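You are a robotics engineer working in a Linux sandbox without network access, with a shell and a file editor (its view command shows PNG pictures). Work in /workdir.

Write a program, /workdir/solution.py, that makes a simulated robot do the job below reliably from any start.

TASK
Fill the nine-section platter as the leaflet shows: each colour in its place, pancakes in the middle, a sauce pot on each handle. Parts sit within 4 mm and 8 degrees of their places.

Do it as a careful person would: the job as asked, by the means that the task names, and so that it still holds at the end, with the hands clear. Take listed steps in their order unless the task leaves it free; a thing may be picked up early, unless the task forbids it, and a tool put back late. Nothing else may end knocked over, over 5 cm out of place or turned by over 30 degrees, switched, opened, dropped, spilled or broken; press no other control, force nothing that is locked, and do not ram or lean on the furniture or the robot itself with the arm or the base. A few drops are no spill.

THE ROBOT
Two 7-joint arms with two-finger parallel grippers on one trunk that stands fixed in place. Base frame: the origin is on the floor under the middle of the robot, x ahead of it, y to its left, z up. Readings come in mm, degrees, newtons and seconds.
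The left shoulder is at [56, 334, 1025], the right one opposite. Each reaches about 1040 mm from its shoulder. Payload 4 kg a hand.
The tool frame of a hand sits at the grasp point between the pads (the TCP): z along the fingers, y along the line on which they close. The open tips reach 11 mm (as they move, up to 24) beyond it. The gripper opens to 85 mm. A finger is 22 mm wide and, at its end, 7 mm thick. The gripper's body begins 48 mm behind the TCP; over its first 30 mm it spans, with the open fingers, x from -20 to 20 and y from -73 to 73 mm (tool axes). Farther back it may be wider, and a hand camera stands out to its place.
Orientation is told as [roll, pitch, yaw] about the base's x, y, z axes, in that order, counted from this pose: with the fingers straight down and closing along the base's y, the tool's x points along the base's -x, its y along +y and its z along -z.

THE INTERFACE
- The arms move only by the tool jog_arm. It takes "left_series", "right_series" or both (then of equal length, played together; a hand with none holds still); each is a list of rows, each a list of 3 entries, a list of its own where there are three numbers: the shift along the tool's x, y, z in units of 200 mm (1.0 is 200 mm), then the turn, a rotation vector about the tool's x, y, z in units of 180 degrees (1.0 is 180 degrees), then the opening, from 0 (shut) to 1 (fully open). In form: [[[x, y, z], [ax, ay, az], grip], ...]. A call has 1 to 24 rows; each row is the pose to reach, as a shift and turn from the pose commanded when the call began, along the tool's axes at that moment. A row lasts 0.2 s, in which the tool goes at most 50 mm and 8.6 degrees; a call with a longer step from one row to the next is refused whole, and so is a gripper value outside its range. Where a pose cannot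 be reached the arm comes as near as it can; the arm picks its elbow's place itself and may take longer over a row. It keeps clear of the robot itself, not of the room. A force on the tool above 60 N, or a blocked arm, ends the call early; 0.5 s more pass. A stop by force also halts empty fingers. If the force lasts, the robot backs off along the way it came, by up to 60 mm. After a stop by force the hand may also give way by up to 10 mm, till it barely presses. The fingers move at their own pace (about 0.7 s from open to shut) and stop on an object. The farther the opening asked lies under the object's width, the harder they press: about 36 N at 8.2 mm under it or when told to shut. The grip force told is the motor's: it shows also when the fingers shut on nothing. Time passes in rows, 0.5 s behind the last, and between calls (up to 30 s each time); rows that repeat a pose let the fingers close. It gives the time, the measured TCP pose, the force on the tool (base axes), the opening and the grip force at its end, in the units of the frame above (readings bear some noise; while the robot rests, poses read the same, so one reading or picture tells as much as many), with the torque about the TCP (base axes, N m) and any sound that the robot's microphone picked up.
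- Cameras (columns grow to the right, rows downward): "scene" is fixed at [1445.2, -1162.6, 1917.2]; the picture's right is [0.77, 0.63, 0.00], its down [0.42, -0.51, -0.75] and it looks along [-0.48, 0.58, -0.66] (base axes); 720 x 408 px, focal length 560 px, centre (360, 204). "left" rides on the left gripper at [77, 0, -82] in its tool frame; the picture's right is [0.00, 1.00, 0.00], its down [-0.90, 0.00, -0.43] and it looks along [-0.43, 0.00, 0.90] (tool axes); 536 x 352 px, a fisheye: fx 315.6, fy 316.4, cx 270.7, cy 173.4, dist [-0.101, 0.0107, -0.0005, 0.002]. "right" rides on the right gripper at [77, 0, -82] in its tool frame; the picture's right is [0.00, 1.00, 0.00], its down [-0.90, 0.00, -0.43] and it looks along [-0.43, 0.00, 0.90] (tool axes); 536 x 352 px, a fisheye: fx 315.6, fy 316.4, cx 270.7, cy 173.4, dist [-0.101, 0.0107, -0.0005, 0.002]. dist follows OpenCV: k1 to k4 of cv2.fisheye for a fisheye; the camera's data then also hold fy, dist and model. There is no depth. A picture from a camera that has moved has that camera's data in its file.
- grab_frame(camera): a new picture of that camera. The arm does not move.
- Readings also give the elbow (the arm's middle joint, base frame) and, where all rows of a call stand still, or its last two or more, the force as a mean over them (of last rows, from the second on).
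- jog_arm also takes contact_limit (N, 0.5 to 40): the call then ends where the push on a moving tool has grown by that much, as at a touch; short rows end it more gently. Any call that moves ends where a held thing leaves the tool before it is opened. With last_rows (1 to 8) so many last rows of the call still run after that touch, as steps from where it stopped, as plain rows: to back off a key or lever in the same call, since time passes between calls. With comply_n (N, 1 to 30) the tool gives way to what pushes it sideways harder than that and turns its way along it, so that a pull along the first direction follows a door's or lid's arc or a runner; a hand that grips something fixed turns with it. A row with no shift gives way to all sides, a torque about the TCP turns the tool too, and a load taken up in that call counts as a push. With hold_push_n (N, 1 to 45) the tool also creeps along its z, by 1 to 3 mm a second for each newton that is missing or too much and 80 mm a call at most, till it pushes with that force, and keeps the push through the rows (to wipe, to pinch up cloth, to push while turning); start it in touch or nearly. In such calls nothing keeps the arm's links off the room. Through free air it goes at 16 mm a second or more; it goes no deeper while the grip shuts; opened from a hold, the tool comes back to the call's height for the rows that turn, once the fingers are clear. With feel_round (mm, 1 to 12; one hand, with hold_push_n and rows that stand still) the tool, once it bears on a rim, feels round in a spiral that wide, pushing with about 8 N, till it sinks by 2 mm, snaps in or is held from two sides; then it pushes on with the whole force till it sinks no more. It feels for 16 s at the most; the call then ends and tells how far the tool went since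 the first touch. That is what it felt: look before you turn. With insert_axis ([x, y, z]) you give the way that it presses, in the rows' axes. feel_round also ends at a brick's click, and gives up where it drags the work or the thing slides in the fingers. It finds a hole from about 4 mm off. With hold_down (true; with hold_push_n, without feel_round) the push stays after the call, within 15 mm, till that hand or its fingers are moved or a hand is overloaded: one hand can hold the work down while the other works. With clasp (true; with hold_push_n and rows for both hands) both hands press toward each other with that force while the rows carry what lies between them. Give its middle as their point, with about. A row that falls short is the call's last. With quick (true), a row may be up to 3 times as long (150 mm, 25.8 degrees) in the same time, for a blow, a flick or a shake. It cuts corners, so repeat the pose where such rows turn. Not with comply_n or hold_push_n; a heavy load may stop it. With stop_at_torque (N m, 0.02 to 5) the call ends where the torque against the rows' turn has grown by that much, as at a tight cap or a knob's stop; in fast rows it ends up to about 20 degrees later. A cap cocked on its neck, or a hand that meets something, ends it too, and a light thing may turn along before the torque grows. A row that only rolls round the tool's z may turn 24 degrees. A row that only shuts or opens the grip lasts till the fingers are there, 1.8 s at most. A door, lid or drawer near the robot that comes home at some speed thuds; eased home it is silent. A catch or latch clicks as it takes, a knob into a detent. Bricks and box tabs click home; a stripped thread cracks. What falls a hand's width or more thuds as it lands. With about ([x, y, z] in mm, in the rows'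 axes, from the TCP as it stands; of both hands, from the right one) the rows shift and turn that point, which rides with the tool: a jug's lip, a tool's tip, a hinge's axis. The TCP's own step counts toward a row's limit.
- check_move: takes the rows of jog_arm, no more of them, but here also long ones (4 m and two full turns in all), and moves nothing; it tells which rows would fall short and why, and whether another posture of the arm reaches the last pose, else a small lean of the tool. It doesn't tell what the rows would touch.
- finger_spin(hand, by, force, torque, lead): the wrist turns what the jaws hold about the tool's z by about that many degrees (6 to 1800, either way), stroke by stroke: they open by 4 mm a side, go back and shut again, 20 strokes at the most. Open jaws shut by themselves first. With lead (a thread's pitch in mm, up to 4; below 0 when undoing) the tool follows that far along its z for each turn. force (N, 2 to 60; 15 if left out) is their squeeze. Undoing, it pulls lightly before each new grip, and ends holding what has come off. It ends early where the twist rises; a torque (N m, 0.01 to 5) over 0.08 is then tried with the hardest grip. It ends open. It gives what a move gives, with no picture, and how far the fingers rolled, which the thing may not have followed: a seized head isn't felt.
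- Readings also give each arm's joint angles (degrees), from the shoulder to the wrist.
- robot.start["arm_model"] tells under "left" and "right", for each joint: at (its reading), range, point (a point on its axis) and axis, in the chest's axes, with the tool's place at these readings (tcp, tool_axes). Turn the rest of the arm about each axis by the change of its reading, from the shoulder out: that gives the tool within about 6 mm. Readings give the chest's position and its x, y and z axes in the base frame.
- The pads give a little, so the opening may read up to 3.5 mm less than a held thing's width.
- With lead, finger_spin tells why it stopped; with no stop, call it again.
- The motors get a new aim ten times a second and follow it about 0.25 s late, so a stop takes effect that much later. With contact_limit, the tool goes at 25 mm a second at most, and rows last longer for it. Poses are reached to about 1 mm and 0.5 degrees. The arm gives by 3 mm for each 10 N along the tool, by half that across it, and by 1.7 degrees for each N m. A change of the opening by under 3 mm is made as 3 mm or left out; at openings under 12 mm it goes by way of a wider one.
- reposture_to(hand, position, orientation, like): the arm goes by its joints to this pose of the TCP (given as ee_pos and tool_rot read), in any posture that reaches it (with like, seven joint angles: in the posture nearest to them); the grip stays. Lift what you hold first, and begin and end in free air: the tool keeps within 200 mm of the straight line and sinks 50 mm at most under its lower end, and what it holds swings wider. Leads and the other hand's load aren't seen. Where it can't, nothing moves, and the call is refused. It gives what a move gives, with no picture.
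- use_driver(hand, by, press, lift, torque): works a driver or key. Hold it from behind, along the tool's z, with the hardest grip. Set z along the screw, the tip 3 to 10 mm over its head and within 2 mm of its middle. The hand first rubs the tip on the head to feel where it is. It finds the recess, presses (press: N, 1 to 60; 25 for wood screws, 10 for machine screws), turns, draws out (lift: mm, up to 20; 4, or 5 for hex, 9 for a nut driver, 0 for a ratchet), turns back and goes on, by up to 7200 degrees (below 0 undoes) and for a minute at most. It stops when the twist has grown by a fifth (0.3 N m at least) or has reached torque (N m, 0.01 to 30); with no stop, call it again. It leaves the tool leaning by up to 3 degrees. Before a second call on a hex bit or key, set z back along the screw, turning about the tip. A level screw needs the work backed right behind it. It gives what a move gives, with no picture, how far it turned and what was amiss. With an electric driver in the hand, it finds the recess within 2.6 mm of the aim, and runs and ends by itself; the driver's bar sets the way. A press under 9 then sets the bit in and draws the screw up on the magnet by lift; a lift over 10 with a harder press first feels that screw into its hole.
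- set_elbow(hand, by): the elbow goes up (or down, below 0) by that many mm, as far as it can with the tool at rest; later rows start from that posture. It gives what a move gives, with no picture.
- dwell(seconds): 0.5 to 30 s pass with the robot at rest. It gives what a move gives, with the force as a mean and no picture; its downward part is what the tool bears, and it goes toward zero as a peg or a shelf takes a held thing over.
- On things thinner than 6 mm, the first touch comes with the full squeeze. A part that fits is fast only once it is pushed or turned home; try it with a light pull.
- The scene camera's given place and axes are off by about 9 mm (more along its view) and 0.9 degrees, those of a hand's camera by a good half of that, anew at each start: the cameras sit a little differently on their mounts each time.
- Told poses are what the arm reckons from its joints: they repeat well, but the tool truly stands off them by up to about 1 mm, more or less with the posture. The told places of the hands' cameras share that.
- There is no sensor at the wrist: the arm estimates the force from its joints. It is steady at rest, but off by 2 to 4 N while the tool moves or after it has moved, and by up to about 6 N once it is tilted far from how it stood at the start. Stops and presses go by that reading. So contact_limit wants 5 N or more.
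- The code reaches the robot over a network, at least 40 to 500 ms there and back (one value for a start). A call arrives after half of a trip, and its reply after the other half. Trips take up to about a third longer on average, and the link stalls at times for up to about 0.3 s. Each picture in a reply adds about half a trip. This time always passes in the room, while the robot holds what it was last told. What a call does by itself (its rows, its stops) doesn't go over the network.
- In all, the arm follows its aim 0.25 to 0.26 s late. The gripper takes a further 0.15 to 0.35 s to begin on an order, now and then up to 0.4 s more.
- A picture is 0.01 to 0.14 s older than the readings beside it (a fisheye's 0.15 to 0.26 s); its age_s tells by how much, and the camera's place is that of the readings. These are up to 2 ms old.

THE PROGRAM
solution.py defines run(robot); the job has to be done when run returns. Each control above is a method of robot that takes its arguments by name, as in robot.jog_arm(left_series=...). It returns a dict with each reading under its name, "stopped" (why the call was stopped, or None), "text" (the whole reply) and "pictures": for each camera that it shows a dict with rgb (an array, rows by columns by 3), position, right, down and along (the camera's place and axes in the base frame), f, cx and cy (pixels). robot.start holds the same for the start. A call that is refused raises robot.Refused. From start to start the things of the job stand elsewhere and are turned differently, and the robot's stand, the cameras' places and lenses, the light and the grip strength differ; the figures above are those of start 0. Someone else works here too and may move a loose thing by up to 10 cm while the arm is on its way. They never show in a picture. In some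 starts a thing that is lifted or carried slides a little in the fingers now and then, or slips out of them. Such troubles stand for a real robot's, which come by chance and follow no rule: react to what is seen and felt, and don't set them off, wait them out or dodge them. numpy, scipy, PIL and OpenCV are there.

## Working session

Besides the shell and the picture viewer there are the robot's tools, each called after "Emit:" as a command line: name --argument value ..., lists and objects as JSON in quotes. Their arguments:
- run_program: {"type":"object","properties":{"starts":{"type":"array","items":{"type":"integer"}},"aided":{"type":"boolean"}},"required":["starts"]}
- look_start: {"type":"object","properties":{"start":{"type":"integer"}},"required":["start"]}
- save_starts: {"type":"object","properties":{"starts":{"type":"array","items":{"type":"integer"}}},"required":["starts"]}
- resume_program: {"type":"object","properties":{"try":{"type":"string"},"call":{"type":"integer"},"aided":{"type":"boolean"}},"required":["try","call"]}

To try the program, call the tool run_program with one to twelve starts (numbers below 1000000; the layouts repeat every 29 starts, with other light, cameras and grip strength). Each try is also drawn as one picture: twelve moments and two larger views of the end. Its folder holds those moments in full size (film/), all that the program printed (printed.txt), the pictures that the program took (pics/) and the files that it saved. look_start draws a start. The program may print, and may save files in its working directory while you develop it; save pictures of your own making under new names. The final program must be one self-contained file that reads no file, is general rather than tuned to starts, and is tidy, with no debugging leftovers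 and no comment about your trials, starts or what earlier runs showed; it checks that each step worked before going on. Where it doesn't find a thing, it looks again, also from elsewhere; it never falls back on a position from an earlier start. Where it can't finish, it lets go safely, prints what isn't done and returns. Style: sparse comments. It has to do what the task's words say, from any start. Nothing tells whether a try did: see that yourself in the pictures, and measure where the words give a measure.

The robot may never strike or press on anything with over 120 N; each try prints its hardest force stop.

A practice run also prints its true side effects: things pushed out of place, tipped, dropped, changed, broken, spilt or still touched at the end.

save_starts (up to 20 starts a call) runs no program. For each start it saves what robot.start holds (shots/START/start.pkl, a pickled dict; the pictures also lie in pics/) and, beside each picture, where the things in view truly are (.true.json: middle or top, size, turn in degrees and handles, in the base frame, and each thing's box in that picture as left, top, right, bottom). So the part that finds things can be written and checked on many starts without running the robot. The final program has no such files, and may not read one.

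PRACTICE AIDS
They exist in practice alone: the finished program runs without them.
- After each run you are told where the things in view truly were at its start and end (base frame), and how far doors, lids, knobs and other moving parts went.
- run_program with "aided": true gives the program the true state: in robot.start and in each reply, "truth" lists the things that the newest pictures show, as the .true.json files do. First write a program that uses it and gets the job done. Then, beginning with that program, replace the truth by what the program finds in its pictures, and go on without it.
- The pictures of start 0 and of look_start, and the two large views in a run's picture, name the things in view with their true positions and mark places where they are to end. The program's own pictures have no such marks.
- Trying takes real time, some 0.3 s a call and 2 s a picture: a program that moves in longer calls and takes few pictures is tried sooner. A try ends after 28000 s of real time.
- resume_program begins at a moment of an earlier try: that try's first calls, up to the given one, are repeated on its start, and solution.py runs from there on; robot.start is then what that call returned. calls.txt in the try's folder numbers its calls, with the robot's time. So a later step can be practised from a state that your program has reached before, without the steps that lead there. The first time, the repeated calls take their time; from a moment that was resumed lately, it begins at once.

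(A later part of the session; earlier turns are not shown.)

View /workdir/runs/010_start34/film.png

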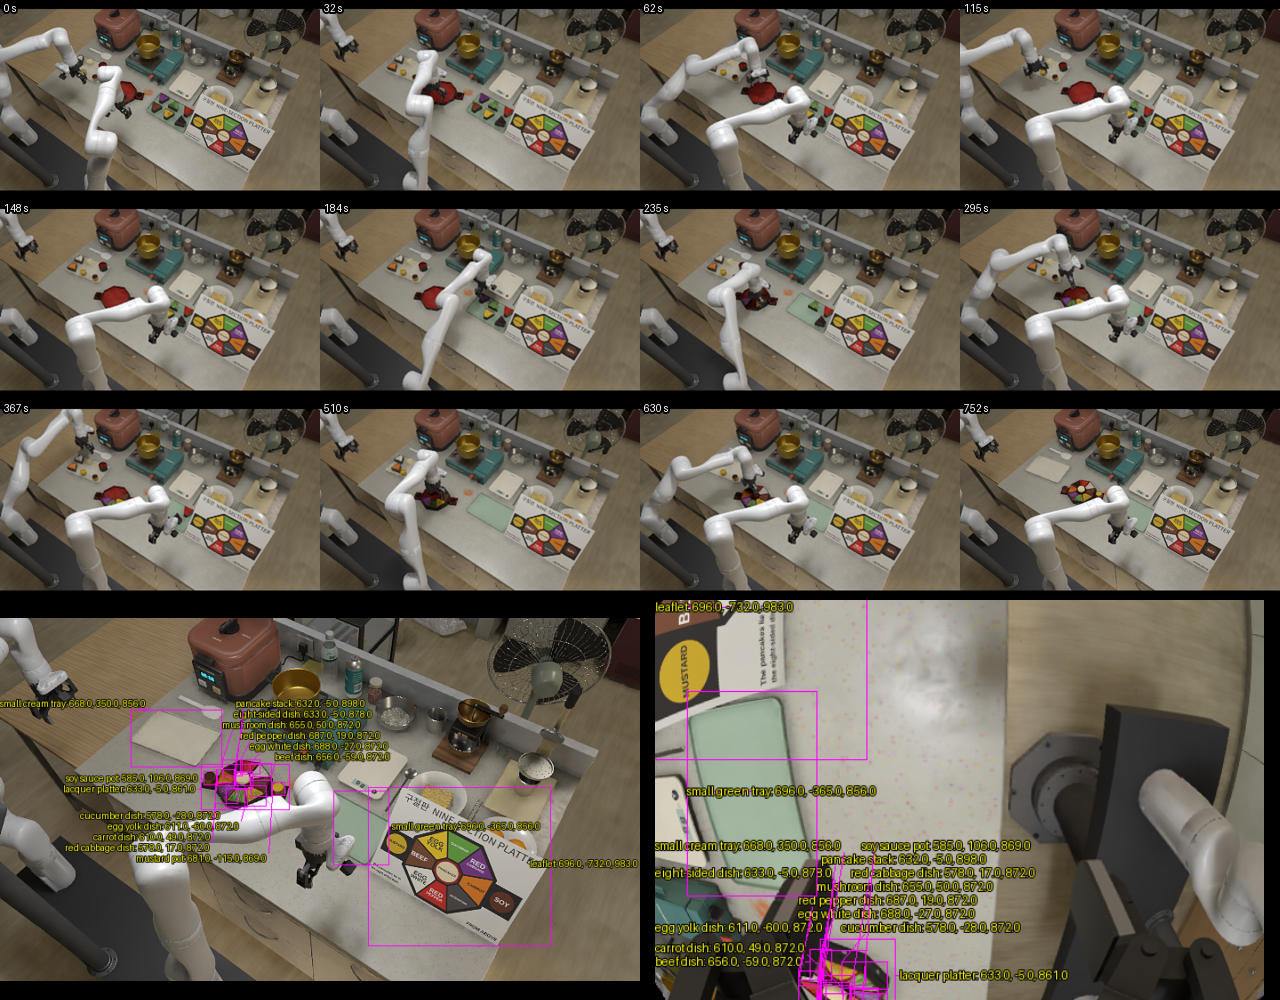

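```bash
cd /workdir && wc -l dev/p*.py dev/dbg.py && cat dev/p1.py
```

```text
   518 dev/p1.py
   502 dev/p1_old.py
   211 dev/p2.py
   167 dev/p3.py
   671 dev/p4.py
    56 dev/dbg.py
  2125 total
"""Fill the nine-section platter as its leaflet shows.

The hand cameras calibrate themselves on the fingers and the platter. All things are found by fitting
solid models to the edges in the pictures. Lengths are in mm, angles in degrees, poses are 4x4 matrices.
"""
import collections
import functools
import itertools

import cv2
import numpy as np
from scipy.ndimage import gaussian_filter1d, maximum_filter1d
from scipy.optimize import least_squares, linear_sum_assignment
from scipy.sparse import csr_matrix
from scipy.sparse.csgraph import dijkstra
from scipy.spatial import cKDTree
from scipy.spatial.transform import Rotation


# ---------------------------------------------------------------- poses

def pose(p=(0, 0, 0), yaw=0.0, turn=(0, 0, 0)):
    T = np.eye(4)
    T[:3, :3] = (Rotation.from_rotvec(turn, degrees=True) * Rotation.from_euler('z', yaw, degrees=True)).as_matrix()
    T[:3, 3] = p
    return T


def inv(T):
    return np.linalg.inv(T)


def apply(T, points):
    return np.asarray(points) @ T[:3, :3].T + T[:3, 3]


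def shifted(T, by):
    T = T.copy()
    T[:3, 3] += by
    return T


def raised(T, dz):
    return shifted(T, (0, 0, dz))


def between(A, B, share):
    step = inv(A) @ B
    return A @ pose(share * step[:3, 3], turn=share * rotvec(step))


def rotvec(T):
    return Rotation.from_matrix(T[:3, :3]).as_rotvec(degrees=True)


def yaw_and_lean(T):
    """Split the turn of T into a yaw and a following lean about a level axis."""
    axis = np.cross([0, 0, 1], T[:3, 2])
    lean = axis / max(np.linalg.norm(axis), 1e-9) * np.degrees(np.arccos(np.clip(T[2, 2], -1, 1)))
    level = pose(turn=-lean) @ T
    return np.degrees(np.arctan2(level[1, 0], level[0, 0])), lean


def yaw_of(T):
    return yaw_and_lean(T)[0]


def tilt_of(T):
    return np.linalg.norm(yaw_and_lean(T)[1])


def levelled(T):
    return pose(T[:3, 3], yaw_of(T))


def wrap(angle, period=360.0):
    return (angle + period / 2) % period - period / 2


def heading(angle):
    return np.array([np.cos(np.radians(angle)), np.sin(np.radians(angle)), 0.0])


def apart(A, B):
    return np.linalg.norm(A[:2, 3] - B[:2, 3])


DOWN = np.diag([-1.0, 1.0, -1.0, 1.0])
CAMERA_MOUNT = pose((77, 0, -81.5), 90) @ pose(turn=(-25.5, 0, 0))


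# ---------------------------------------------------------------- solid models

BLACK, RED, DARK_RED = (42, 40, 38), (150, 40, 35), (95, 14, 12)
LIGHT, GREY, GOLD, DARK_GOLD = (165, 163, 155), (60, 58, 58), (200, 170, 110), (140, 110, 60)
FOODS = {'beef': (94, 60, 41), 'egg yolk': (172, 143, 48), 'cucumber': (85, 122, 60),
         'red cabbage': (85, 45, 98), 'carrot': (168, 98, 38), 'mushroom': (53, 49, 48),
         'red pepper': (148, 43, 36), 'egg white': (160, 157, 149)}
SAUCES = {'mustard': (188, 159, 55), 'soy': (71, 52, 49)}
CENTRE, PANCAKES = 'eight-sided dish', 'pancakes'

COUNTER_HEIGHT = 850.0
PLATTER_FLOOR, SLOT_RADIUS, RING_RADIUS, CENTRE_FLOOR = 5.0, 58.5, 121.5, 31.0


def log_colour(rgb):
    return np.log(np.asarray(rgb, np.float32) + 20)


def ngon(apothem, n, centre=(0, 0)):
    a = (np.arange(n) + 0.5) * 2 * np.pi / n
    return apothem / np.cos(np.pi / n) * np.c_[np.cos(a), np.sin(a)] + centre


def rect(xs, ys):
    (x0, x1), (y0, y1) = sorted(xs), sorted(ys)
    return np.array([[x0, y0], [x1, y0], [x1, y1], [x0, y1]], float)


def sides(polygon):
    along = np.roll(polygon, -1, 0) - polygon
    normals = along[:, ::-1] * (1, -1) / np.linalg.norm(along, axis=1)[:, None]
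    return normals, (normals * polygon).sum(1)


def inset(polygon, by):
    n, d = sides(polygon)
    return np.array([np.linalg.solve([n[i - 1], n[i]], [d[i - 1] - by, d[i] - by]) for i in range(len(n))])


def outline(polygon, z, spacing):
    """Points along a level polygon, with their tangents."""
    points, tangents = [], []
    for a, b in zip(polygon, np.roll(polygon, -1, 0)):
        length = np.linalg.norm(b - a)
        n = max(1, int(round(length / spacing)))
        for f in (np.arange(n) + 1) / (n + 1):
            points.append([*(a + (b - a) * f), z])
            tangents.append([*((b - a) / length), 0])
    return np.array(points), np.array(tangents)


class Prism:
    def __init__(self, polygon, z0, z1):
        self.polygon, self.z0, self.z1 = polygon, z0, z1
        n, d = sides(polygon)
        self.normals = np.vstack([np.c_[n, np.zeros(len(n))], (0, 0, 1), (0, 0, -1)])
        self.offsets = np.r_[d, z1, -z0]

    def cross(self, origin, rays):
        """Where rays enter, whether through the top, where they leave, whether through the bottom."""
        rate = rays @ self.normals.T + 1e-12
        t = (self.offsets - self.normals @ origin) / rate
        enter, leave = np.where(rate < 0, t, -np.inf), np.where(rate > 0, t, np.inf)
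        top = len(self.polygon)
        return enter.max(1), enter.argmax(1) == top, leave.min(1), leave.argmin(1) == top + 1

    def planes(self, points):
        return points @ self.normals.T - self.offsets


class Cup:
    """An upright prism, hollow down to `floor` within `hollow`. Colours: wall, rim, lining, floor."""

    def __init__(self, polygon, z0, z1, colours, hollow=None, floor=None):
        self.outer = Prism(polygon, z0, z1)
        self.inner = None if hollow is None else Prism(hollow, floor, z1)
        self.colours = log_colour(colours if len(colours) == 4 else list(colours) + [colours[-1]] * (4 - len(colours)))
        self.middle = np.r_[polygon.mean(0), (z0 + z1) / 2]
        self.radius = np.hypot(np.linalg.norm(polygon - polygon.mean(0), axis=1).max(), (z1 - z0) / 2)

    def cast(self, origin, rays):
        to = self.middle - origin
        near = np.flatnonzero(to @ to - (rays @ to) ** 2 < self.radius ** 2)
        t, top, leave, _ = self.outer.cross(origin, rays[near])
        hit, face = (t < leave) & (t > 0), top.astype(int)
        if self.inner is not None:
            enter, open_top, leave, bottom = self.inner.cross(origin, rays[near])
            inside = top & open_top & (enter < leave)
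            t, face = np.where(inside, leave, t), np.where(inside, 2 + bottom, face)
        return near[hit], t[hit], self.colours[face[hit]]

    def distance(self, points):
        d = self.outer.planes(points)
        level, upright = d[:, :-2].max(1), d[:, -2:].max(1)
        d = np.where((level > 0) & (upright > 0), np.hypot(level, upright), np.maximum(level, upright))
        if self.inner is not None:
            d = np.maximum(d, -np.delete(self.inner.planes(points), -2, 1).max(1))
        return d

    def edges(self, spacing):
        o, i = self.outer, self.inner
        found = [outline(o.polygon, o.z1, spacing), outline(o.polygon, o.z0, spacing)]
        if i is not None:
            found.append(outline(i.polygon, i.z1, spacing))
            if i.z1 - i.z0 > 5:
                found.append(outline(i.polygon, i.z0, 2 * spacing))
        if len(o.polygon) <= 8 and o.z1 - o.z0 > 10:
            points = np.array([[*corner, z] for corner in o.polygon for z in np.arange(o.z0 + 2, o.z1 - 1, spacing)])
            found.append((points, np.tile([0.0, 0, 1], (len(points), 1))))
        return found


class Body:
    """A rigid thing; its frame lies in the middle of its foot. `symmetry` is the least turn that changes nothing."""

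    def __init__(self, name, kind, cups, symmetry=360, spacing=3.0, T=None):
        self.name, self.kind, self.cups, self.symmetry, self.T = name, kind, cups, symmetry, T
        self.height, self.held, self.grip = cups[0].outer.z1, False, None
        self.radius = max(np.linalg.norm(cup.outer.polygon, axis=1).max() for cup in cups)
        if spacing:
            self.points, self.tangents = (np.vstack(a) for a in zip(*[e for cup in cups for e in cup.edges(spacing)]))

    def at(self, T):
        other = object.__new__(Body)
        other.__dict__.update(self.__dict__, T=T)
        return other

    def distance(self, points):
        local = apply(inv(self.T), points)
        return np.min([cup.distance(local) for cup in self.cups], 0)

    def top(self):
        return self.T[2, 3] + self.height + self.radius * np.sin(np.radians(tilt_of(self.T)))


def make_platter():
    cups = [Cup(ngon(93, 8), 0, 22, [BLACK, BLACK, DARK_RED, RED], ngon(88, 8), PLATTER_FLOOR)]
    for s in (1, -1):
        ring = (s * RING_RADIUS, 0)
        cups.append(Cup(rect((s * 92, s * 150), (-30.7, 30.7)), 0, 4.5, [BLACK]))
        cups.append(Cup(ngon(26, 28, ring), 4.5, 15.5, [DARK_RED, RED, DARK_RED, BLACK], ngon(21.8, 28, ring), 5))
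    return Body('platter', 'platter', cups, 180, 6.0)


def make_parts():
    wedge = np.array([[-28.4, -11.9], [28.4, -35.4], [28.4, 35.4], [-28.4, 11.9]])
    parts = [Body(name, 'wedge', [Cup(wedge, 1.8, 34, [BLACK, RED, DARK_RED, food], inset(wedge, 2.1), 31)])
             for name, food in FOODS.items()]
    parts.append(Body(CENTRE, 'centre',
                      [Cup(ngon(29, 8), 1.2, 46, [BLACK, BLACK, DARK_RED, RED], ngon(26, 8), CENTRE_FLOOR)], 45))
    parts.append(Body(PANCAKES, 'stack', [Cup(ngon(22.6, 48), 3, 26, [(135, 112, 72), (189, 178, 145)])], 0))
    parts += [Body(name, 'pot', [Cup(ngon(20.9, 36), 1.6, 29, [DARK_GOLD, GOLD, GOLD, sauce], ngon(18.6, 36), 27)], 0)
              for name, sauce in SAUCES.items()]
    return {part.name: part for part in parts}


def finger_tip(gap):
    """How far the tips reach beyond the TCP: they swing forward as they close."""
    return np.sqrt(57.5 ** 2 - (gap / 2 - 5.5) ** 2) - 33


def hand_boxes(gap):
    """The hand in the tool frame as (x range, y range, z range): pads, their holders, linkages, body, camera."""
    g, tip = gap / 2, finger_tip(gap)
    finger = [((-11, 11), (g, g + 7), (tip - 37.5, tip)),
              ((-8, 8), (g + 7, g + 14), (tip - 38, tip - 5)),
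              ((-16, 16), (g, g + 31), (tip - 58, tip - 37))]
    boxes = [(x, (s * y[0], s * y[1]), z) for x, y, z in finger for s in (1, -1)]
    return boxes + [((-20, 20), (-70, 70), (-95, -48)), ((-46, 46), (-46, 46), (-260, -85)),
                    ((46, 100), (-24, 24), (-170, -66))]


def make_hand(gap, T):
    return Body('hand', 'hand', [Cup(rect(x, y), *z, [GREY]) for x, y, z in hand_boxes(gap)[:6]], spacing=0, T=T)


def make_pads(gap, T):
    """The pads with their rounded ends, and those of their edges that stand out against what lies below."""
    g, end, corner = gap / 2 - 0.1, finger_tip(gap) - 1.3, finger_tip(gap) - 4.55
    cups = [Cup(rect(xs, (s * g, s * (g + 7.4))), end - 36, z, [GREY])
            for s in (1, -1) for xs, z in (((-10.6, 11), corner), ((-7, 6), end))]
    body = Body('hand', 'hand', cups, spacing=0, T=T)
    lines = [((-5.5, g, end), (5, g, end), 12), ((11, g + 1.5, corner), (11, g + 6, corner), 12),
             ((-10.6, g, end - 7), (-10.6, g, end - 29), 14)]
    points = np.vstack([np.linspace(a, b, n) for a, b, n in lines])
    tangents = np.vstack([np.tile(np.subtract(b, a) / np.linalg.norm(np.subtract(b, a)), (n, 1)) for a, b, n in lines])
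    body.points, body.tangents = (np.vstack([a, a * (1, -1, 1)]) for a in (points, tangents))
    return body


def cast(bodies, origin, rays):
    """Distance and log colour of what each ray meets first."""
    depth, colour = np.full(len(rays), np.inf), np.tile(log_colour(LIGHT), (len(rays), 1))
    for body in bodies:
        o, d = apply(inv(body.T), origin), rays @ body.T[:3, :3]
        for cup in body.cups:
            i, t, c = cup.cast(o, d)
            nearer = t < depth[i]
            depth[i[nearer]], colour[i[nearer]] = t[nearer], c[nearer]
    return depth, colour


# ---------------------------------------------------------------- pictures

class View:
    """A picture from a hand's camera. The camera's mount and white balance are those of `arm` at the time of use."""

    def __init__(self, arm, picture, tool, gap):
        self.arm, self.tool, self.gap = arm, tool, gap
        self.rgb = np.asarray(picture['rgb'], np.float32)
        self.focal = np.array([picture['f'], picture.get('fy', picture['f'])])
        self.centre = np.array([picture['cx'], picture['cy']])
        self.lens = np.r_[np.asarray(picture['dist'])[::-1], 1]
        self.hand, self.mask = make_hand(gap, tool), None

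    def balance(self):
        """Gains that turn the counter's colour into LIGHT."""
        return (np.array(LIGHT) / self.arm.white).astype(np.float32)

    def camera(self):
        return self.tool @ self.arm.mount

    def project(self, points, camera=None):
        q = apply(inv(self.camera() if camera is None else camera), points)
        r = np.hypot(q[..., 0], q[..., 1]) + 1e-9
        angle = np.arctan2(r, q[..., 2])
        return q[..., :2] * (angle * np.polyval(self.lens, angle ** 2) / r)[..., None] * self.focal + self.centre

    def rays(self, uv):
        q = (uv - self.centre) / self.focal
        angle = r = np.linalg.norm(q, axis=1) + 1e-9
        for _ in range(10):
            angle = r / np.polyval(self.lens, angle ** 2)
        camera = self.camera()
        return camera[:3, 3], np.c_[q * (np.sin(angle) / r)[:, None], np.cos(angle)] @ camera[:3, :3].T

    def inside(self, uv, margin=5):
        size = np.array(self.rgb.shape[1::-1])
        return (((uv > margin) & (uv < size - 1 - margin)).all(-1)
                & (np.linalg.norm(uv - size / 2, axis=-1) < 0.565 * size[0]))

    def sample(self, uv):
        return cv2.remap(self.rgb, uv.astype(np.float32), None, cv2.INTER_LINEAR, borderMode=cv2.BORDER_REPLICATE)

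    def open_pixels(self):
        """Mask of the pixels that the hand leaves free."""
        if self.mask is None:
            self.mask = self.unhidden([self.hand])
        return self.mask

    def unhidden(self, bodies):
        h, w = self.rgb.shape[:2]
        uv = np.stack(np.meshgrid(np.arange(1.5, w, 4), np.arange(1.5, h, 4)), -1)
        free = np.isinf(cast(bodies, *self.rays(uv.reshape(-1, 2)))[0]).reshape(uv.shape[:2]) & self.inside(uv, 1)
        return cv2.resize(cv2.erode(free.astype(np.uint8), np.ones((3, 3))), (w, h), interpolation=cv2.INTER_NEAREST)

    def shows(self, body):
        """Whether most of a body's outline is in the picture and free of the hand."""
        uv = self.project(apply(body.T, body.points)).astype(np.float32)
        return np.mean(cv2.remap(self.open_pixels(), uv[None], None, cv2.INTER_NEAREST)) > 0.7

    def background(self):
        """The colour of the brighter half of the picture, which is mostly counter."""
        pixels = self.rgb[::4, ::4][self.open_pixels()[::4, ::4] > 0]
        return np.median(pixels[pixels.min(1) >= np.median(pixels.min(1))], 0)

    def from_above(self, xs, ys, z):
        """The level plane z as a map, indexed [x, y], and where the picture shows it."""
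        uv = self.project(np.stack(np.broadcast_arrays(xs[:, None], ys[None], z), -1)).astype(np.float32)
        return self.sample(uv), cv2.remap(self.open_pixels(), uv, None, cv2.INTER_NEAREST) > 0


# ---------------------------------------------------------------- fitting models to edges

class Edges:
    """The visible edge points of a body in one view, and how well each fits when moved across its edge."""
    STEP = 0.5

    def __init__(self, view, body, others, reach):
        points = apply(body.T, body.points)
        uv = view.project(points)
        along = view.project(points + 0.5 * body.tangents @ body.T[:3, :3].T) - uv
        along /= np.linalg.norm(along, axis=1)[:, None] + 1e-9
        across = along[:, ::-1] * (1, -1)
        i = np.flatnonzero(view.inside(uv))

        probes = uv[i, None] + across[i, None] * np.array([-1.2, -0.4, 0.4, 1.2])[:, None]
        origin, rays = view.rays(probes.reshape(-1, 2))
        depth, colour = cast([body] + others, origin, rays)
        depth, colour = depth.reshape(-1, 4), colour.reshape(-1, 4, 3)
        away = np.linalg.norm(points[i] - origin, axis=1)[:, None]
        change = colour[:, 2] - colour[:, 1]
        change = change - 0.6 * change.mean(1, keepdims=True)
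        contrast = np.linalg.norm(change, axis=1)
        keep = ((np.abs(depth[:, 1:3] - away).min(1) < 2.5) & ((depth[:, 1:3] - away).min(1) > -4) & (contrast > 0.1)
                & (colour[:, 0] == colour[:, 1]).all(1) & (colour[:, 2] == colour[:, 3]).all(1))
        if body.kind != 'hand':
            wide = uv[i, None] + across[i, None] * np.array([-4, 4])[:, None]
            keep &= np.isinf(cast([view.hand], *view.rays(wide.reshape(-1, 2)))[0]).reshape(-1, 2).all(1)
        i, change, contrast = i[keep], change[keep], contrast[keep]
        self.view, self.local, self.uv, self.across = view, body.points[i], uv[i], across[i]
        self.offsets = np.arange(-reach - 2, reach + 2.01, self.STEP)
        self.response = np.zeros((len(i), len(self.offsets)))
        if len(i):
            line = self.uv[:, None] + self.across[:, None] * self.offsets[:, None]
            profile = sum(view.sample(line + k * along[i, None]) for k in (-1.5, 0, 1.5)) / 3
            slope = gaussian_filter1d(profile, 1.3, axis=1, order=1) / (gaussian_filter1d(profile, 6, axis=1) + 20)
            slope *= 3 / self.STEP
            # Glare and shade can turn an edge either way, so any edge counts, and one as foreseen counts more.
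            either = np.linalg.norm(slope - 0.6 * slope.mean(2, keepdims=True), axis=2)
            foreseen = (slope * (change / contrast[:, None])[:, None]).sum(2) / np.minimum(0.5 * contrast, 0.35)[:, None]
            self.response = np.maximum(0.92 * np.tanh(either / 0.06), foreseen)

    def moves(self, T):
        return ((self.view.project(apply(T, self.local)) - self.uv) * self.across).sum(1)

    def peaks(self, around, width):
        """For each point the best edge near the offset `around`, and its strength from 0 to 1."""
        r, rows = self.response, np.arange(len(self.response))
        is_peak = np.zeros(r.shape, bool)
        is_peak[:, 1:-1] = (r[:, 1:-1] >= r[:, :-2]) & (r[:, 1:-1] > r[:, 2:])
        merit = is_peak * np.sqrt(r) * np.exp(-0.5 * ((self.offsets - around[:, None]) / width) ** 2)
        k = np.clip(merit.argmax(1), 1, r.shape[1] - 2)
        a, b, c = r[rows, k - 1], r[rows, k], r[rows, k + 1]
        fine = np.clip(0.5 * (a - c) / np.minimum(a - 2 * b + c, -1e-9), -0.5, 0.5)
        return self.offsets[k] + fine * self.STEP, np.clip(b * 1.3 - 0.3, 0, 1) * is_peak[rows, k]


class Fit:
    """The pose of a body that best explains the edges in some views.

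    `spread` says how far off the body's present pose may be: mm along and degrees about the axes of `frame`.
    `quality` is the share of its visible edges that were found, `count` their number.
    """

    def __init__(self, body, views, others, spread, frame=None):
        self.start, self.spread = body.T, np.maximum(np.asarray(spread, float), 1e-3)
        self.axes = np.eye(3) if frame is None else frame[:3, :3]
        self.pivot = apply(body.T, (0, 0, body.height * (body.kind != 'hand')))
        if body.symmetry == 0 and frame is None:
            self.spread[5] = 1e-3
        self.T, self.quality, self.count, self.edges = body.T, 0.0, 0, []
        x = np.zeros(6)
        distance = min(np.linalg.norm(view.camera()[:3, 3] - self.pivot) for view in views)
        slack = self.spread[:3].max() + np.radians(self.spread[3:].max()) * body.radius * 0.5
        for search, reach in ((1.0, 4 + 2.5 * slack * 320 / distance), (0.25, 6), (0, 3)):
            self.edges = [Edges(view, body.at(self.posed(x)), others, int(min(reach, 45))) for view in views]
            self.edges = [e for e in self.edges if len(e.uv)]
            self.count = sum(len(e.uv) for e in self.edges)
            if self.count < 12:
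                self.quality = 0.0
                return
            J = np.stack([np.concatenate([e.moves(self.posed(x + 0.05 * d)) for e in self.edges]) / 0.05
                          for d in np.eye(6)], 1)
            results = [self.refine(J, x, step) for step in (self.search(J, x, search) if search else [np.zeros(6)])]
            x, self.quality, self.matches = max(results, key=lambda result: result[1] - self.penalty(result[0]))
        self.T = self.posed(x)

    def posed(self, x):
        return pose(self.pivot + self.axes @ x[:3], turn=self.axes @ x[3:]) @ pose(-self.pivot) @ self.start

    def penalty(self, x):
        return 0.007 * ((x / self.spread) ** 2).sum(-1)

    def search(self, J, x, scale):
        """A few good and unlike steps from x, by ever finer random tries."""
        response = np.minimum(np.vstack([e.response for e in self.edges]), 1).astype(np.float32)
        rows, middle = np.arange(len(response)), (response.shape[1] - 1) / 2
        random = np.random.default_rng(0)
        best = np.zeros((1, 6))
        for width, share, n in ((7, 1.0, 2400), (5, 0.3, 1500), (3, 0.1, 900)):
            tries = best[np.arange(n) % len(best)] + random.normal(size=(n, 6)) * self.spread * share * scale
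            tries = np.vstack([best, tries])
            moves = (tries @ J.T).astype(np.float32)
            near = gaussian_filter1d(maximum_filter1d(response, width, axis=1), width / 4, axis=1)
            near[:, [0, -1]] = 0
            k = np.clip(np.rint(moves / Edges.STEP + middle).astype(int), 0, response.shape[1] - 1)
            order, kept = np.argsort(self.penalty(x + tries) - near[rows, k].mean(1))[:300], []
            while len(order) and len(kept) < 12:
                kept.append(order[0])
                order = order[np.abs(moves[order] - moves[order[0]]).mean(1) > 0.7]
            best = tries[kept]
        return best[:8]

    def refine(self, J, x, step):
        splits = np.cumsum([len(e.uv) for e in self.edges])[:-1]
        prior = np.diag(4 / self.spread ** 2)
        for width in (1.6, 1.2, 0.9, 0.8):
            matches = [e.peaks(now, width) for e, now in zip(self.edges, np.split(J @ step, splits))]
            offset, strength = (np.concatenate(a) for a in zip(*matches))
            for _ in range(2):
                weight = strength / (1 + ((offset - J @ step) / (0.7 * width)) ** 2) ** 2
                step = np.linalg.solve(J.T @ (J * weight[:, None]) + prior, J.T @ (weight * offset) - prior @ x)
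        return x + step, float(np.mean(strength / (1 + (offset - J @ step) ** 4))), matches

    def found_edges(self):
        """Per view: points of the body, where their edge was seen, the edge's normal and a weight."""
        return [(e.view, e.local, e.uv + e.across * offset[:, None], e.across, np.sqrt(strength))
                for e, (offset, strength) in zip(self.edges, self.matches)]


def calibrate(arm, views, platter):
    """Correct the camera's mount from views of the fingers and the platter; gives the platter's pose or None."""
    T = platter.T
    for shift, turn in ((6.0, 0.6), (0.7, 0.2)):
        pads = [Fit(make_pads(v.gap, v.tool), [v], [], [shift] * 3 + [turn] * 3, v.tool) for v in views]
        plates = [Fit(platter.at(T), [v], [], [1.2 * shift] * 3 + [turn, turn, 4 * turn]) for v in views]
        pads, plates = ([f.found_edges()[0] for f in fits if f.quality > 0.4] for fits in (pads, plates))
        if not pads or len(plates) < 2:
            return None

        def unpack(x, base=T):
            return pose(x[:3]) @ pose(CAMERA_MOUNT[:3, 3], turn=x[3:6]) @ pose(-CAMERA_MOUNT[:3, 3]) @ CAMERA_MOUNT, \
                pose(base[:3, 3] + x[6:9], yaw_of(base) + x[9])

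        def errors(x):
            mount, plate = unpack(x)
            out = [x[:6] / (12, 12, 12, 1, 1, 1)]
            for group, on_hand in ((pads, True), (plates, False)):
                for view, local, uv, across, weight in group:
                    seen = view.project(apply(view.tool if on_hand else plate, local), view.tool @ mount)
                    out.append(((seen - uv) * across).sum(1) * weight)
            return np.concatenate(out)

        x = least_squares(errors, np.zeros(10), loss='soft_l1', f_scale=1.0).x
        arm.mount, T = unpack(least_squares(errors, x, loss='cauchy', f_scale=0.6).x)
    return T
```

```bash
cd /workdir && cat dev/p2.py
```

```text
# ---------------------------------------------------------------- finding things

REDDER, DARKER, YELLOWER = np.array([[1, -1, 0], [0, -0.5, 0], [1.2, 1.2, -2.4]], np.float32)
COLOUR_LIMIT = {'platter': np.inf, 'wedge': 0.6, 'centre': np.inf, 'stack': 0.65, 'pot': 1.0}
QUALITY_LIMIT = {'platter': 0.6, 'wedge': 0.62, 'centre': 0.62, 'stack': 0.45, 'pot': 0.52}


def search_pattern(body):
    """What shows a body from above: height, map cell, polygons and the colour changes met on entering them."""
    cup = body.cups[0]
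    if body.kind == 'platter':
        return 11, 4.0, [c.outer.polygon for c in body.cups if len(c.outer.polygon) <= 8], [DARKER]
    if body.kind == 'wedge':
        return body.height, 1.5, [cup.outer.polygon], [REDDER]
    if body.kind == 'centre':
        return body.height, 1.5, [cup.inner.polygon], [REDDER]
    if body.kind == 'pot':
        return body.height, 1.5, [ngon(19.7, 24)], [DARKER, YELLOWER]
    return body.height, 1.5, [ngon(22.5, 24)], [-DARKER, YELLOWER]


def proposals(view, body, ground, most):
    """Poses at which the outline of an upright body matches the picture, the best first."""
    height, cell, polygons, changes = search_pattern(body)
    camera = view.camera()
    middle = camera[:3, 3] + camera[:3, 2] * (ground - camera[2, 3]) / camera[2, 2]
    xs, ys = (middle[k] + np.arange(-270, 270, cell) for k in (0, 1))
    rgb, seen = view.from_above(xs, ys, ground + height)
    colour = cv2.GaussianBlur(log_colour(rgb * view.balance()), (0, 0), 0.6)
    slopes = [np.gradient(colour @ change) for change in changes]
    found = [outline(polygon, 0, 4 * cell) for polygon in polygons]
    points, tangents = (np.vstack(a)[:, :2] for a in zip(*found))
    inward = np.degrees(np.arctan2(tangents[:, 0], -tangents[:, 1]))

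    pad, responses = int(body.radius / cell) + 2, []
    for angle in np.radians(np.arange(0, 360, 15)):
        c, s = np.float32([np.cos(angle), np.sin(angle)])
        r = np.max([gx * c + gy * s - 0.7 * np.abs(gy * c - gx * s) for gx, gy in slopes], 0)
        r = cv2.blur(cv2.dilate(np.clip(r / 0.06 - 0.15, 0, 1), np.ones((3, 3))), (2, 2))
        responses.append(np.pad(np.where(seen, r, np.float32(0.2)), pad))
    yaws, scores = np.arange(0, max(body.symmetry, 1), 7.5), []
    for yaw in yaws:
        cells = np.rint(points @ pose(yaw=yaw)[:2, :2].T / cell + 0.5).astype(int) + pad
        bins = np.rint((inward + yaw) / 15).astype(int) % 24
        scores.append(sum(responses[b][i:i + len(xs), j:j + len(ys)] for b, (i, j) in zip(bins, cells)) / len(cells))
    score, turn, poses = np.max(scores, 0), np.argmax(scores, 0), []
    while len(poses) < most and score.max() > 0.5:
        i, j = np.unravel_index(score.argmax(), score.shape)
        poses.append(pose((xs[i], ys[j], ground), yaws[turn[i, j]]))
        score[np.hypot(xs[:, None] - xs[i], ys - ys[j]) < 0.4 * body.radius] = 0
    return poses


def colour_gap(a, b):
    """How much two log colours differ; brightness counts less than hue."""
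    change = a - b
    return float(np.linalg.norm(change - 0.6 * change.mean()))


def colour_gaps(view, body, others, kin):
    """For each of `kin`, how far the top of `body` is from its colour; None if too little of it shows."""
    cup = body.cups[0]
    top = cup.outer if cup.inner is None else cup.inner
    flat = np.vstack([outline(top.polygon * k, body.height - 1, 4)[0] for k in (0.3, 0.5, 0.7)])
    points = apply(body.T, flat)
    uv = view.project(points)
    origin, rays = view.rays(uv)
    shown = view.inside(uv) & (cast(others + [view.hand], origin, rays)[0] > np.linalg.norm(points - origin, axis=1))
    if shown.mean() < 0.4:
        return None
    colours = log_colour(view.sample(uv[shown, None])[:, 0] * view.balance())
    grain = 10 * np.abs(np.diff(colours.mean(1))).mean() if body.kind in ('pot', 'stack') else 0
    return {k.name: colour_gap(np.median(colours, 0), k.cups[0].colours[3]) + grain for k in kin}


class Sighting:
    """A thing seen in a view; `gaps` tells how badly its colour suits each name."""

    def __init__(self, view, fit, gaps):
        self.T, self.quality, self.gaps = fit.T, fit.quality, gaps
        self.weight = fit.quality ** 2 / np.linalg.norm(view.camera()[:3, 3] - fit.T[:3, 3]) ** 2


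def sightings(views, kin, others, ground):
    """All upright things of one kind that the views show, each once."""
    found = []
    for view in views:
        for T in proposals(view, kin[0], ground, 2 * len(kin) + 3):
            gaps = colour_gaps(view, kin[0].at(T), others, kin)
            if gaps is None or min(gaps.values()) > COLOUR_LIMIT[kin[0].kind]:
                continue
            body = min(kin, key=lambda k: gaps[k.name]).at(T)
            slack = 6 if body.kind == 'platter' else 2.5
            fit = Fit(body, [view], others, [slack, slack, 1.2 * slack, 0.5, 0.5, 3.5])
            if fit.quality > QUALITY_LIMIT[body.kind] and fit.count > 0.25 * len(body.points):
                found.append(Sighting(view, fit, gaps))
    distinct = []
    while found:
        best = max(found, key=lambda s: s.weight)
        same = [s for s in found if apart(s.T, best.T) < kin[0].radius]
        best.gaps = {name: np.mean([s.gaps[name] for s in same]) for name in best.gaps}
        found = [s for s in found if s not in same]
        distinct.append(best)
    return distinct


class Counter:
    """A map of where the counter is bare: things on it and its own border show as edges in most views."""
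    CELL = 2.0

    def __init__(self, views, ground, platter):
        self.xs, self.ys = np.arange(200, 1000, self.CELL), np.arange(-700, 800, self.CELL)
        cells = np.stack(np.broadcast_arrays(self.xs[:, None], self.ys[None], ground), -1)
        votes, looks = np.zeros((2, *cells.shape[:2]))
        for view in views:
            uv = view.project(cells).astype(np.float32)
            free = cv2.erode(view.unhidden([view.hand, platter]), np.ones((11, 11)))
            offset = cells - view.camera()[:3, 3]
            seen = (cv2.remap(free, uv, None, cv2.INTER_NEAREST) > 0) & (np.hypot(*offset.T[:2]).T < -1.3 * offset[..., 2])
            red = cv2.GaussianBlur(log_colour(view.sample(uv)[..., 0]), (0, 0), 0.7)
            sharp = np.hypot(*np.gradient(red - cv2.GaussianBlur(red, (0, 0), 3))) > 0.022
            votes += seen & (cv2.dilate((sharp & seen).astype(np.uint8), np.ones((3, 3))) > 0)
            looks += seen
        taken = np.where(looks > 0, votes >= 0.5 * looks, self.footprint(platter, platter.T, 45) == 0)
        taken &= self.footprint(platter, platter.T, 12) == 0
        _, labels, stats, _ = cv2.connectedComponentsWithStats(taken.astype(np.uint8))
        self.taken = taken & (stats[labels, cv2.CC_STAT_AREA] > 60)

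    def footprint(self, body, T, margin):
        mask = np.zeros((len(self.xs), len(self.ys)), np.uint8)
        for cup in body.cups:
            corners = inset(cup.outer.polygon, -margin) @ T[:2, :2].T + T[:2, 3]
            cv2.fillPoly(mask, [np.rint((corners - (self.xs[0], self.ys[0]))[:, ::-1] / self.CELL).astype(np.int32)], 1)
        return mask


# ---------------------------------------------------------------- the leaflet

class Leaflet:
    """The leaflet as one view shows it. Its frame lies in the drawing's middle: x to the right, y up the sheet."""
    APOTHEM, HANDLE, POT, MIDDLE = 122.5, (198.0, 40.5), 160.5, 134.5

    def __init__(self, view, ground):
        self.view, self.ground = view, ground
        self.open = view.open_pixels()
        light = log_colour(view.rgb).min(2)
        dark, paper = self.border(3.5), self.border(-4.5)
        body = np.vstack([self.border(d) for d in (3.5, 14, 25)])
        around = np.vstack([self.border(d) for d in (-4.5, -9)])
        camera = view.camera()[:3, 3]
        grid = np.meshgrid(camera[0] + np.arange(150, 480, 14), camera[1] + np.arange(-260, 261, 14),
                           np.arange(-30, 31, 10), 29, 0)
        tries, random = np.stack(grid, -1).reshape(-1, 5).astype(float), np.random.default_rng(0)
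        for blur, inner, outer, share in ((4, body[::4], around[::3], 1), (3, body[::2], around[::2], 0.6),
                                          (1.5, dark, paper, 0.35), (1, dark, paper, 0.2), (1, dark, paper, 0.1)):
            soft = cv2.GaussianBlur(light, (0, 0), blur)
            low, high = self.values(soft, tries, inner), self.values(soft, tries, outer)
            score = np.nan_to_num(high - light.mean()).mean(1) - np.nan_to_num(low - light.mean()).mean(1)
            best = tries[np.argsort(-score)[:8]]
            tries = np.vstack([best, np.repeat(best, 150, 0) + random.normal(size=(1200, 5)) * (8, 8, 5, 3, 6) * share])
        self.T = self.frames(best[:1])[0]
        low, high = (self.values(light, best[:1], points)[0] for points in (dark, paper))
        self.quality = float(np.mean(high - low > 0.5))

    def border(self, depth):
        """Points that lie `depth` inside the drawing's outline."""
        length, half = np.subtract(self.HANDLE, depth)
        points = [heading(a) * (self.APOTHEM - depth) + heading(a + 90) * t
                  for a in (45, 90, 135, 225, 270, 315) for t in np.linspace(-40, 40, 9)]
        for s in (1, -1):
            points += [(s * x, k * half, 0) for x in np.linspace(135, 190, 7) for k in (1, -1)]
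            points += [(s * length, y, 0) for y in np.linspace(-32, 32, 7)]
        return np.array(points)

    def frames(self, states):
        """States are x and y of the drawing's middle, yaw, backward lean and rise."""
        T = np.tile(np.eye(4), (len(states), 1, 1))
        T[:, :3, :3] = Rotation.from_euler('xz', np.c_[90 - states[:, 3], states[:, 2] - 90], degrees=True).as_matrix()
        T[:, :3, 3] = np.c_[states[:, :2], self.ground + states[:, 4] + self.MIDDLE * np.cos(np.radians(states[:, 3]))]
        return T

    def values(self, image, states, points):
        T = self.frames(states)
        uv = self.view.project(points @ T[:, :3, :3].transpose(0, 2, 1) + T[:, None, :3, 3]).astype(np.float32)
        return np.where(cv2.remap(self.open, uv, None, cv2.INTER_NEAREST) > 0,
                        cv2.remap(image, uv, None, cv2.INTER_LINEAR), np.nan)

    def colour(self, points):
        return np.median(self.view.sample(self.view.project(apply(self.T, points))[:, None])[:, 0], 0)

    def layout(self):
        """Each part's place in the platter's frame, or None where the colours are in doubt."""
        white = 190 / self.colour(self.border(-7))
        places = {CENTRE: pose((0, 0, PLATTER_FLOOR)), PANCAKES: pose((0, 0, PLATTER_FLOOR + CENTRE_FLOOR))}
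        section = [(r, t * r, 0) for r in np.linspace(50, 108, 12) for t in np.linspace(-0.3, 0.3, 9)]
        pot = [(self.POT, 0, 0) + heading(a) * r for a in range(0, 360, 15) for r in (14, 20, 26)]
        for colours, patch, radius in ((FOODS, section, SLOT_RADIUS), (SAUCES, pot, RING_RADIUS)):
            turns = [pose(yaw=a) for a in np.arange(len(colours)) * 360 / len(colours)]
            seen = [log_colour(self.colour(apply(turn, patch)) * white) for turn in turns]
            cost = np.array([[colour_gap(s, log_colour(c)) for s in seen] for c in colours.values()])
            for name, row, k in zip(colours, cost, linear_sum_assignment(cost)[1]):
                if row[k] > min(0.5, row.min() + 0.1):
                    return None
                places[name] = turns[k] @ pose((radius, 0, PLATTER_FLOOR))
        return places

    def obstacle(self):
        cups = [Cup(rect((-213, 213), (-135, 168)), -8, 4, [LIGHT]), Cup(rect((-130, 130), (-135, 100)), -130, 0, [LIGHT])]
        return Body('leaflet', 'leaflet', cups, spacing=0, T=self.T)
```

```bash
cd /workdir && cat dev/p3.py
```

```text
# ---------------------------------------------------------------- the arms

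class Trouble(Exception):
    """A step didn't work out."""


def hand_pose(p, yaw, lean=(0, 0, 0)):
    """The tool's pose. At yaw 0 the fingers close along y and the camera is on the robot's side."""
    return pose(p, yaw, lean) @ DOWN


class Arm:
    REACH, WRIST, LEAST_TWIST, STEP, TURN = 728.0, 309.5, 24.0, 36.0, 8.0

    def __init__(self, robot, side):
        self.robot, self.side, self.sign = robot, side, 1 if side == 'left' else -1
        self.shoulder = np.add(robot.start['chest position'], (60, 330 * self.sign, 0))
        self.mount, self.white, self.opening = CAMERA_MOUNT, np.array(LIGHT, float), 85.0
        self.rest, self.tuned_afar = hand_pose((400, 480 * self.sign, 1140), 90), True
        self.read(robot.start)
        self.aim = self.tool

    def read(self, reply):
        self.tool = pose(reply[self.side + '_ee_pos'])
        self.tool[:3, :3] = Rotation.from_euler('xyz', reply[self.side + '_tool_rot'], degrees=True).as_matrix()
        self.tool = self.tool @ DOWN
        self.gap, self.squeeze = reply[self.side + '_finger_gap'], reply[self.side + '_finger_force']
        self.joints = reply[self.side + '_joint angles']

    def call(self, control, **arguments):
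        try:
            reply = getattr(self.robot, control)(**arguments)
        except self.robot.Refused as refusal:
            raise Trouble(f'{control} was refused: {refusal}')
        self.read(reply)
        if reply['stopped'] or control != 'jog_arm':
            self.aim = self.tool
        return reply['stopped']

    def look(self):
        return View(self, self.robot.grab_frame(camera=self.side)['pictures'][self.side], self.tool, self.gap)

    def stretch(self, T):
        """From the shoulder to the wrist."""
        return T[:3, 3] - self.WRIST * T[:3, 2] - self.shoulder

    def spare(self, T):
        return self.REACH - np.linalg.norm(self.stretch(T))

    def azimuth(self, T):
        x, y, _ = self.stretch(T)
        return np.degrees(np.arctan2(y, x))

    def twist(self, T):
        """The hand's yaw against the arm, from 0 to 360. The wrist can't turn through 0."""
        return (yaw_of(T @ DOWN) - self.azimuth(T)) % 360

    def can_turn(self, T):
        return abs(self.twist(T) - 180) < 180 - self.LEAST_TWIST

    def eased(self, T, most=6.0):
        """T, leaned away from the shoulder by up to `most` degrees if that brings it within reach."""
        lean = np.clip(-self.spare(T) / 4.8, 0, most)
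        return pose(T[:3, 3], turn=heading(self.azimuth(T) - 90) * lean) @ pose(-T[:3, 3]) @ T

    def path(self, start, end, step=STEP):
        """Poses from start to end, one a row, that begin and end gently."""
        a, b = (np.r_[T[:3, 3], self.azimuth(T) + self.twist(T), yaw_and_lean(T @ DOWN)[1]] for T in (start, end))
        turn = abs(b[3] - a[3]) + np.linalg.norm(b[4:] - a[4:])
        rows = max(np.linalg.norm(b[:3] - a[:3]) / step, turn / self.TURN)
        speeds = np.ones(1) if rows < 0.3 else np.r_[0.3, 0.7, np.ones(max(0, int(np.ceil(rows)) - 2)), 0.7, 0.3]
        return [hand_pose(q[:3], q[3], q[4:]) for q in a + (b - a) * np.cumsum(speeds)[:, None] / speeds.sum()]

    def play(self, targets, step, **options):
        """Run through poses; gives why the arm stopped early, or None."""
        poses = [T for a, b in zip((self.aim,) + targets, targets) for T in self.path(a, b, step)] + [targets[-1]]
        for chunk in np.array_split(np.arange(len(poses)), -(-len(poses) // 23)):
            steps = [inv(self.aim) @ poses[i] for i in chunk]
            rows = [[(T[:3, 3] / 200).tolist(), (rotvec(T) / 180).tolist(), self.opening / 85] for T in steps]
            stopped = self.call('jog_arm', **{self.side + '_series': rows}, **options)
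            if stopped:
                return stopped
            # Rows count from the commanded pose, which the readings only scatter about.
            trust = 0.25 + min(np.linalg.norm(steps[-1][:3, 3]) / 400, 0.45)
            self.aim = between(poses[chunk[-1]], self.tool, 1 if self.off(poses[chunk[-1]]) > 4 else trust)
        return None

    def off(self, T):
        """How far the tool is from T, with 1 degree counted as 1.5 mm."""
        error = inv(self.tool) @ T
        return max(np.linalg.norm(error[:3, 3]), 1.5 * np.linalg.norm(rotvec(error)))

    def move(self, *targets):
        stopped = self.play(targets, self.STEP)
        if not stopped and 4 < self.off(targets[-1]) < 15:
            stopped = self.play(targets[-1:], self.STEP)
        if stopped or self.off(targets[-1]) > 6:
            raise Trouble(f'the {self.side} arm did not arrive: {stopped or "out of reach"}')

    def feel(self, *targets, force=7.0, step=10.0):
        """Move slowly and stop at a touch; gives how far short of the last target the tool is."""
        self.play(targets, step, contact_limit=force)
        return np.linalg.norm(self.tool[:3, 3] - targets[-1][:3, 3])

    def grip(self, opening):
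        self.opening = float(np.clip(opening, 0, 85))
        self.call('jog_arm', **{self.side + '_series': [[[0, 0, 0], [0, 0, 0], self.opening / 85]]})

    def unfold(self):
        """Take the elbow-up posture that all later moves count on."""
        azimuth = self.azimuth(self.rest)
        like = [-self.sign * azimuth, 12, 0, 80, 0, 88, self.sign * (180 - self.twist(self.rest))]
        self.call('reposture_to', hand=self.side, position=self.rest[:3, 3].tolist(),
                  orientation=[0, 0, yaw_of(self.rest @ DOWN)], like=[float(angle) for angle in like])

    def lift_elbow(self):
        if abs(self.joints[2]) > 25:
            self.call('set_elbow', hand=self.side, by=80)


@functools.lru_cache(None)
def hand_points(gap):
    """Points on the hand's surface, in the tool frame."""
    points = []
    for k, box in enumerate(hand_boxes(gap)):
        spacing = 3 if k < 2 else 5 if k < 4 else 12
        axes = [np.linspace(lo, hi, int(abs(hi - lo) / spacing) + 2) for lo, hi in box]
        grid = np.stack(np.meshgrid(*axes), -1).reshape(-1, 3)
        points.append(grid[((grid == grid.min(0)) | (grid == grid.max(0))).any(1)])
    points = np.vstack(points)
    wrist = (points[:, 2] <= -85) & (points[:, 0] <= 46)
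    points[wrist, :2] *= np.minimum(1, 47 / (np.hypot(*points[wrist, :2].T) + 1e-9))[:, None]
    return points


# ---------------------------------------------------------------- ways to hold a part

class Grasp:
    """A way to hold a part. T is the tool's pose in the part's frame; only an `exact` grasp can seat the part."""

    def __init__(self, part, yaw, lean, width, depth, shut, along=0.0, exact=True):
        self.width, self.shut, self.exact = width, shut, exact
        self.wide, self.loose = width + 12, width + 7
        self.cost = abs(lean) * 0.4
        past = (depth / 2 - 11 * abs(np.sin(np.radians(lean)))) / np.cos(np.radians(lean))
        self.T = (pose((along, 0, part.height - depth / 2), yaw) @ pose(turn=(0, lean, 0)) @ DOWN
                  @ pose((0, 0, past - finger_tip(width))))


@functools.lru_cache(None)
def grasps(part):
    slight, strong = (0, 5, -5), (0, 12, -12, 24, -24, 34, -34)
    if part.kind == 'wedge':
        return ([Grasp(part, yaw, lean, 56.8, 14.5, 51) for yaw in (90, 270) for lean in slight]
                + [Grasp(part, yaw, lean, 56.8, 19, 51, exact=False) for yaw in (90, 270) for lean in strong[1:]]
                + [Grasp(part, yaw, lean, 55, 19, 47, along=-2, exact=False) for yaw in (0, 180) for lean in strong])
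    width, depth, shut, exact = {'centre': (58, 10.5, 52, slight), 'stack': (43.5, 9, 40, slight),
                                 'pot': (41.8, 13, 37, strong[:3])}[part.kind]
    return ([Grasp(part, 0, lean, width, depth, shut) for lean in exact]
            + [Grasp(part, 0, lean, width, 16, shut, exact=False) for lean in strong])


def equivalents(part, T):
    """The poses in which the part looks the same as at T."""
    return [T @ pose(yaw=yaw) for yaw in np.arange(0, 360, part.symmetry or 15)]
```

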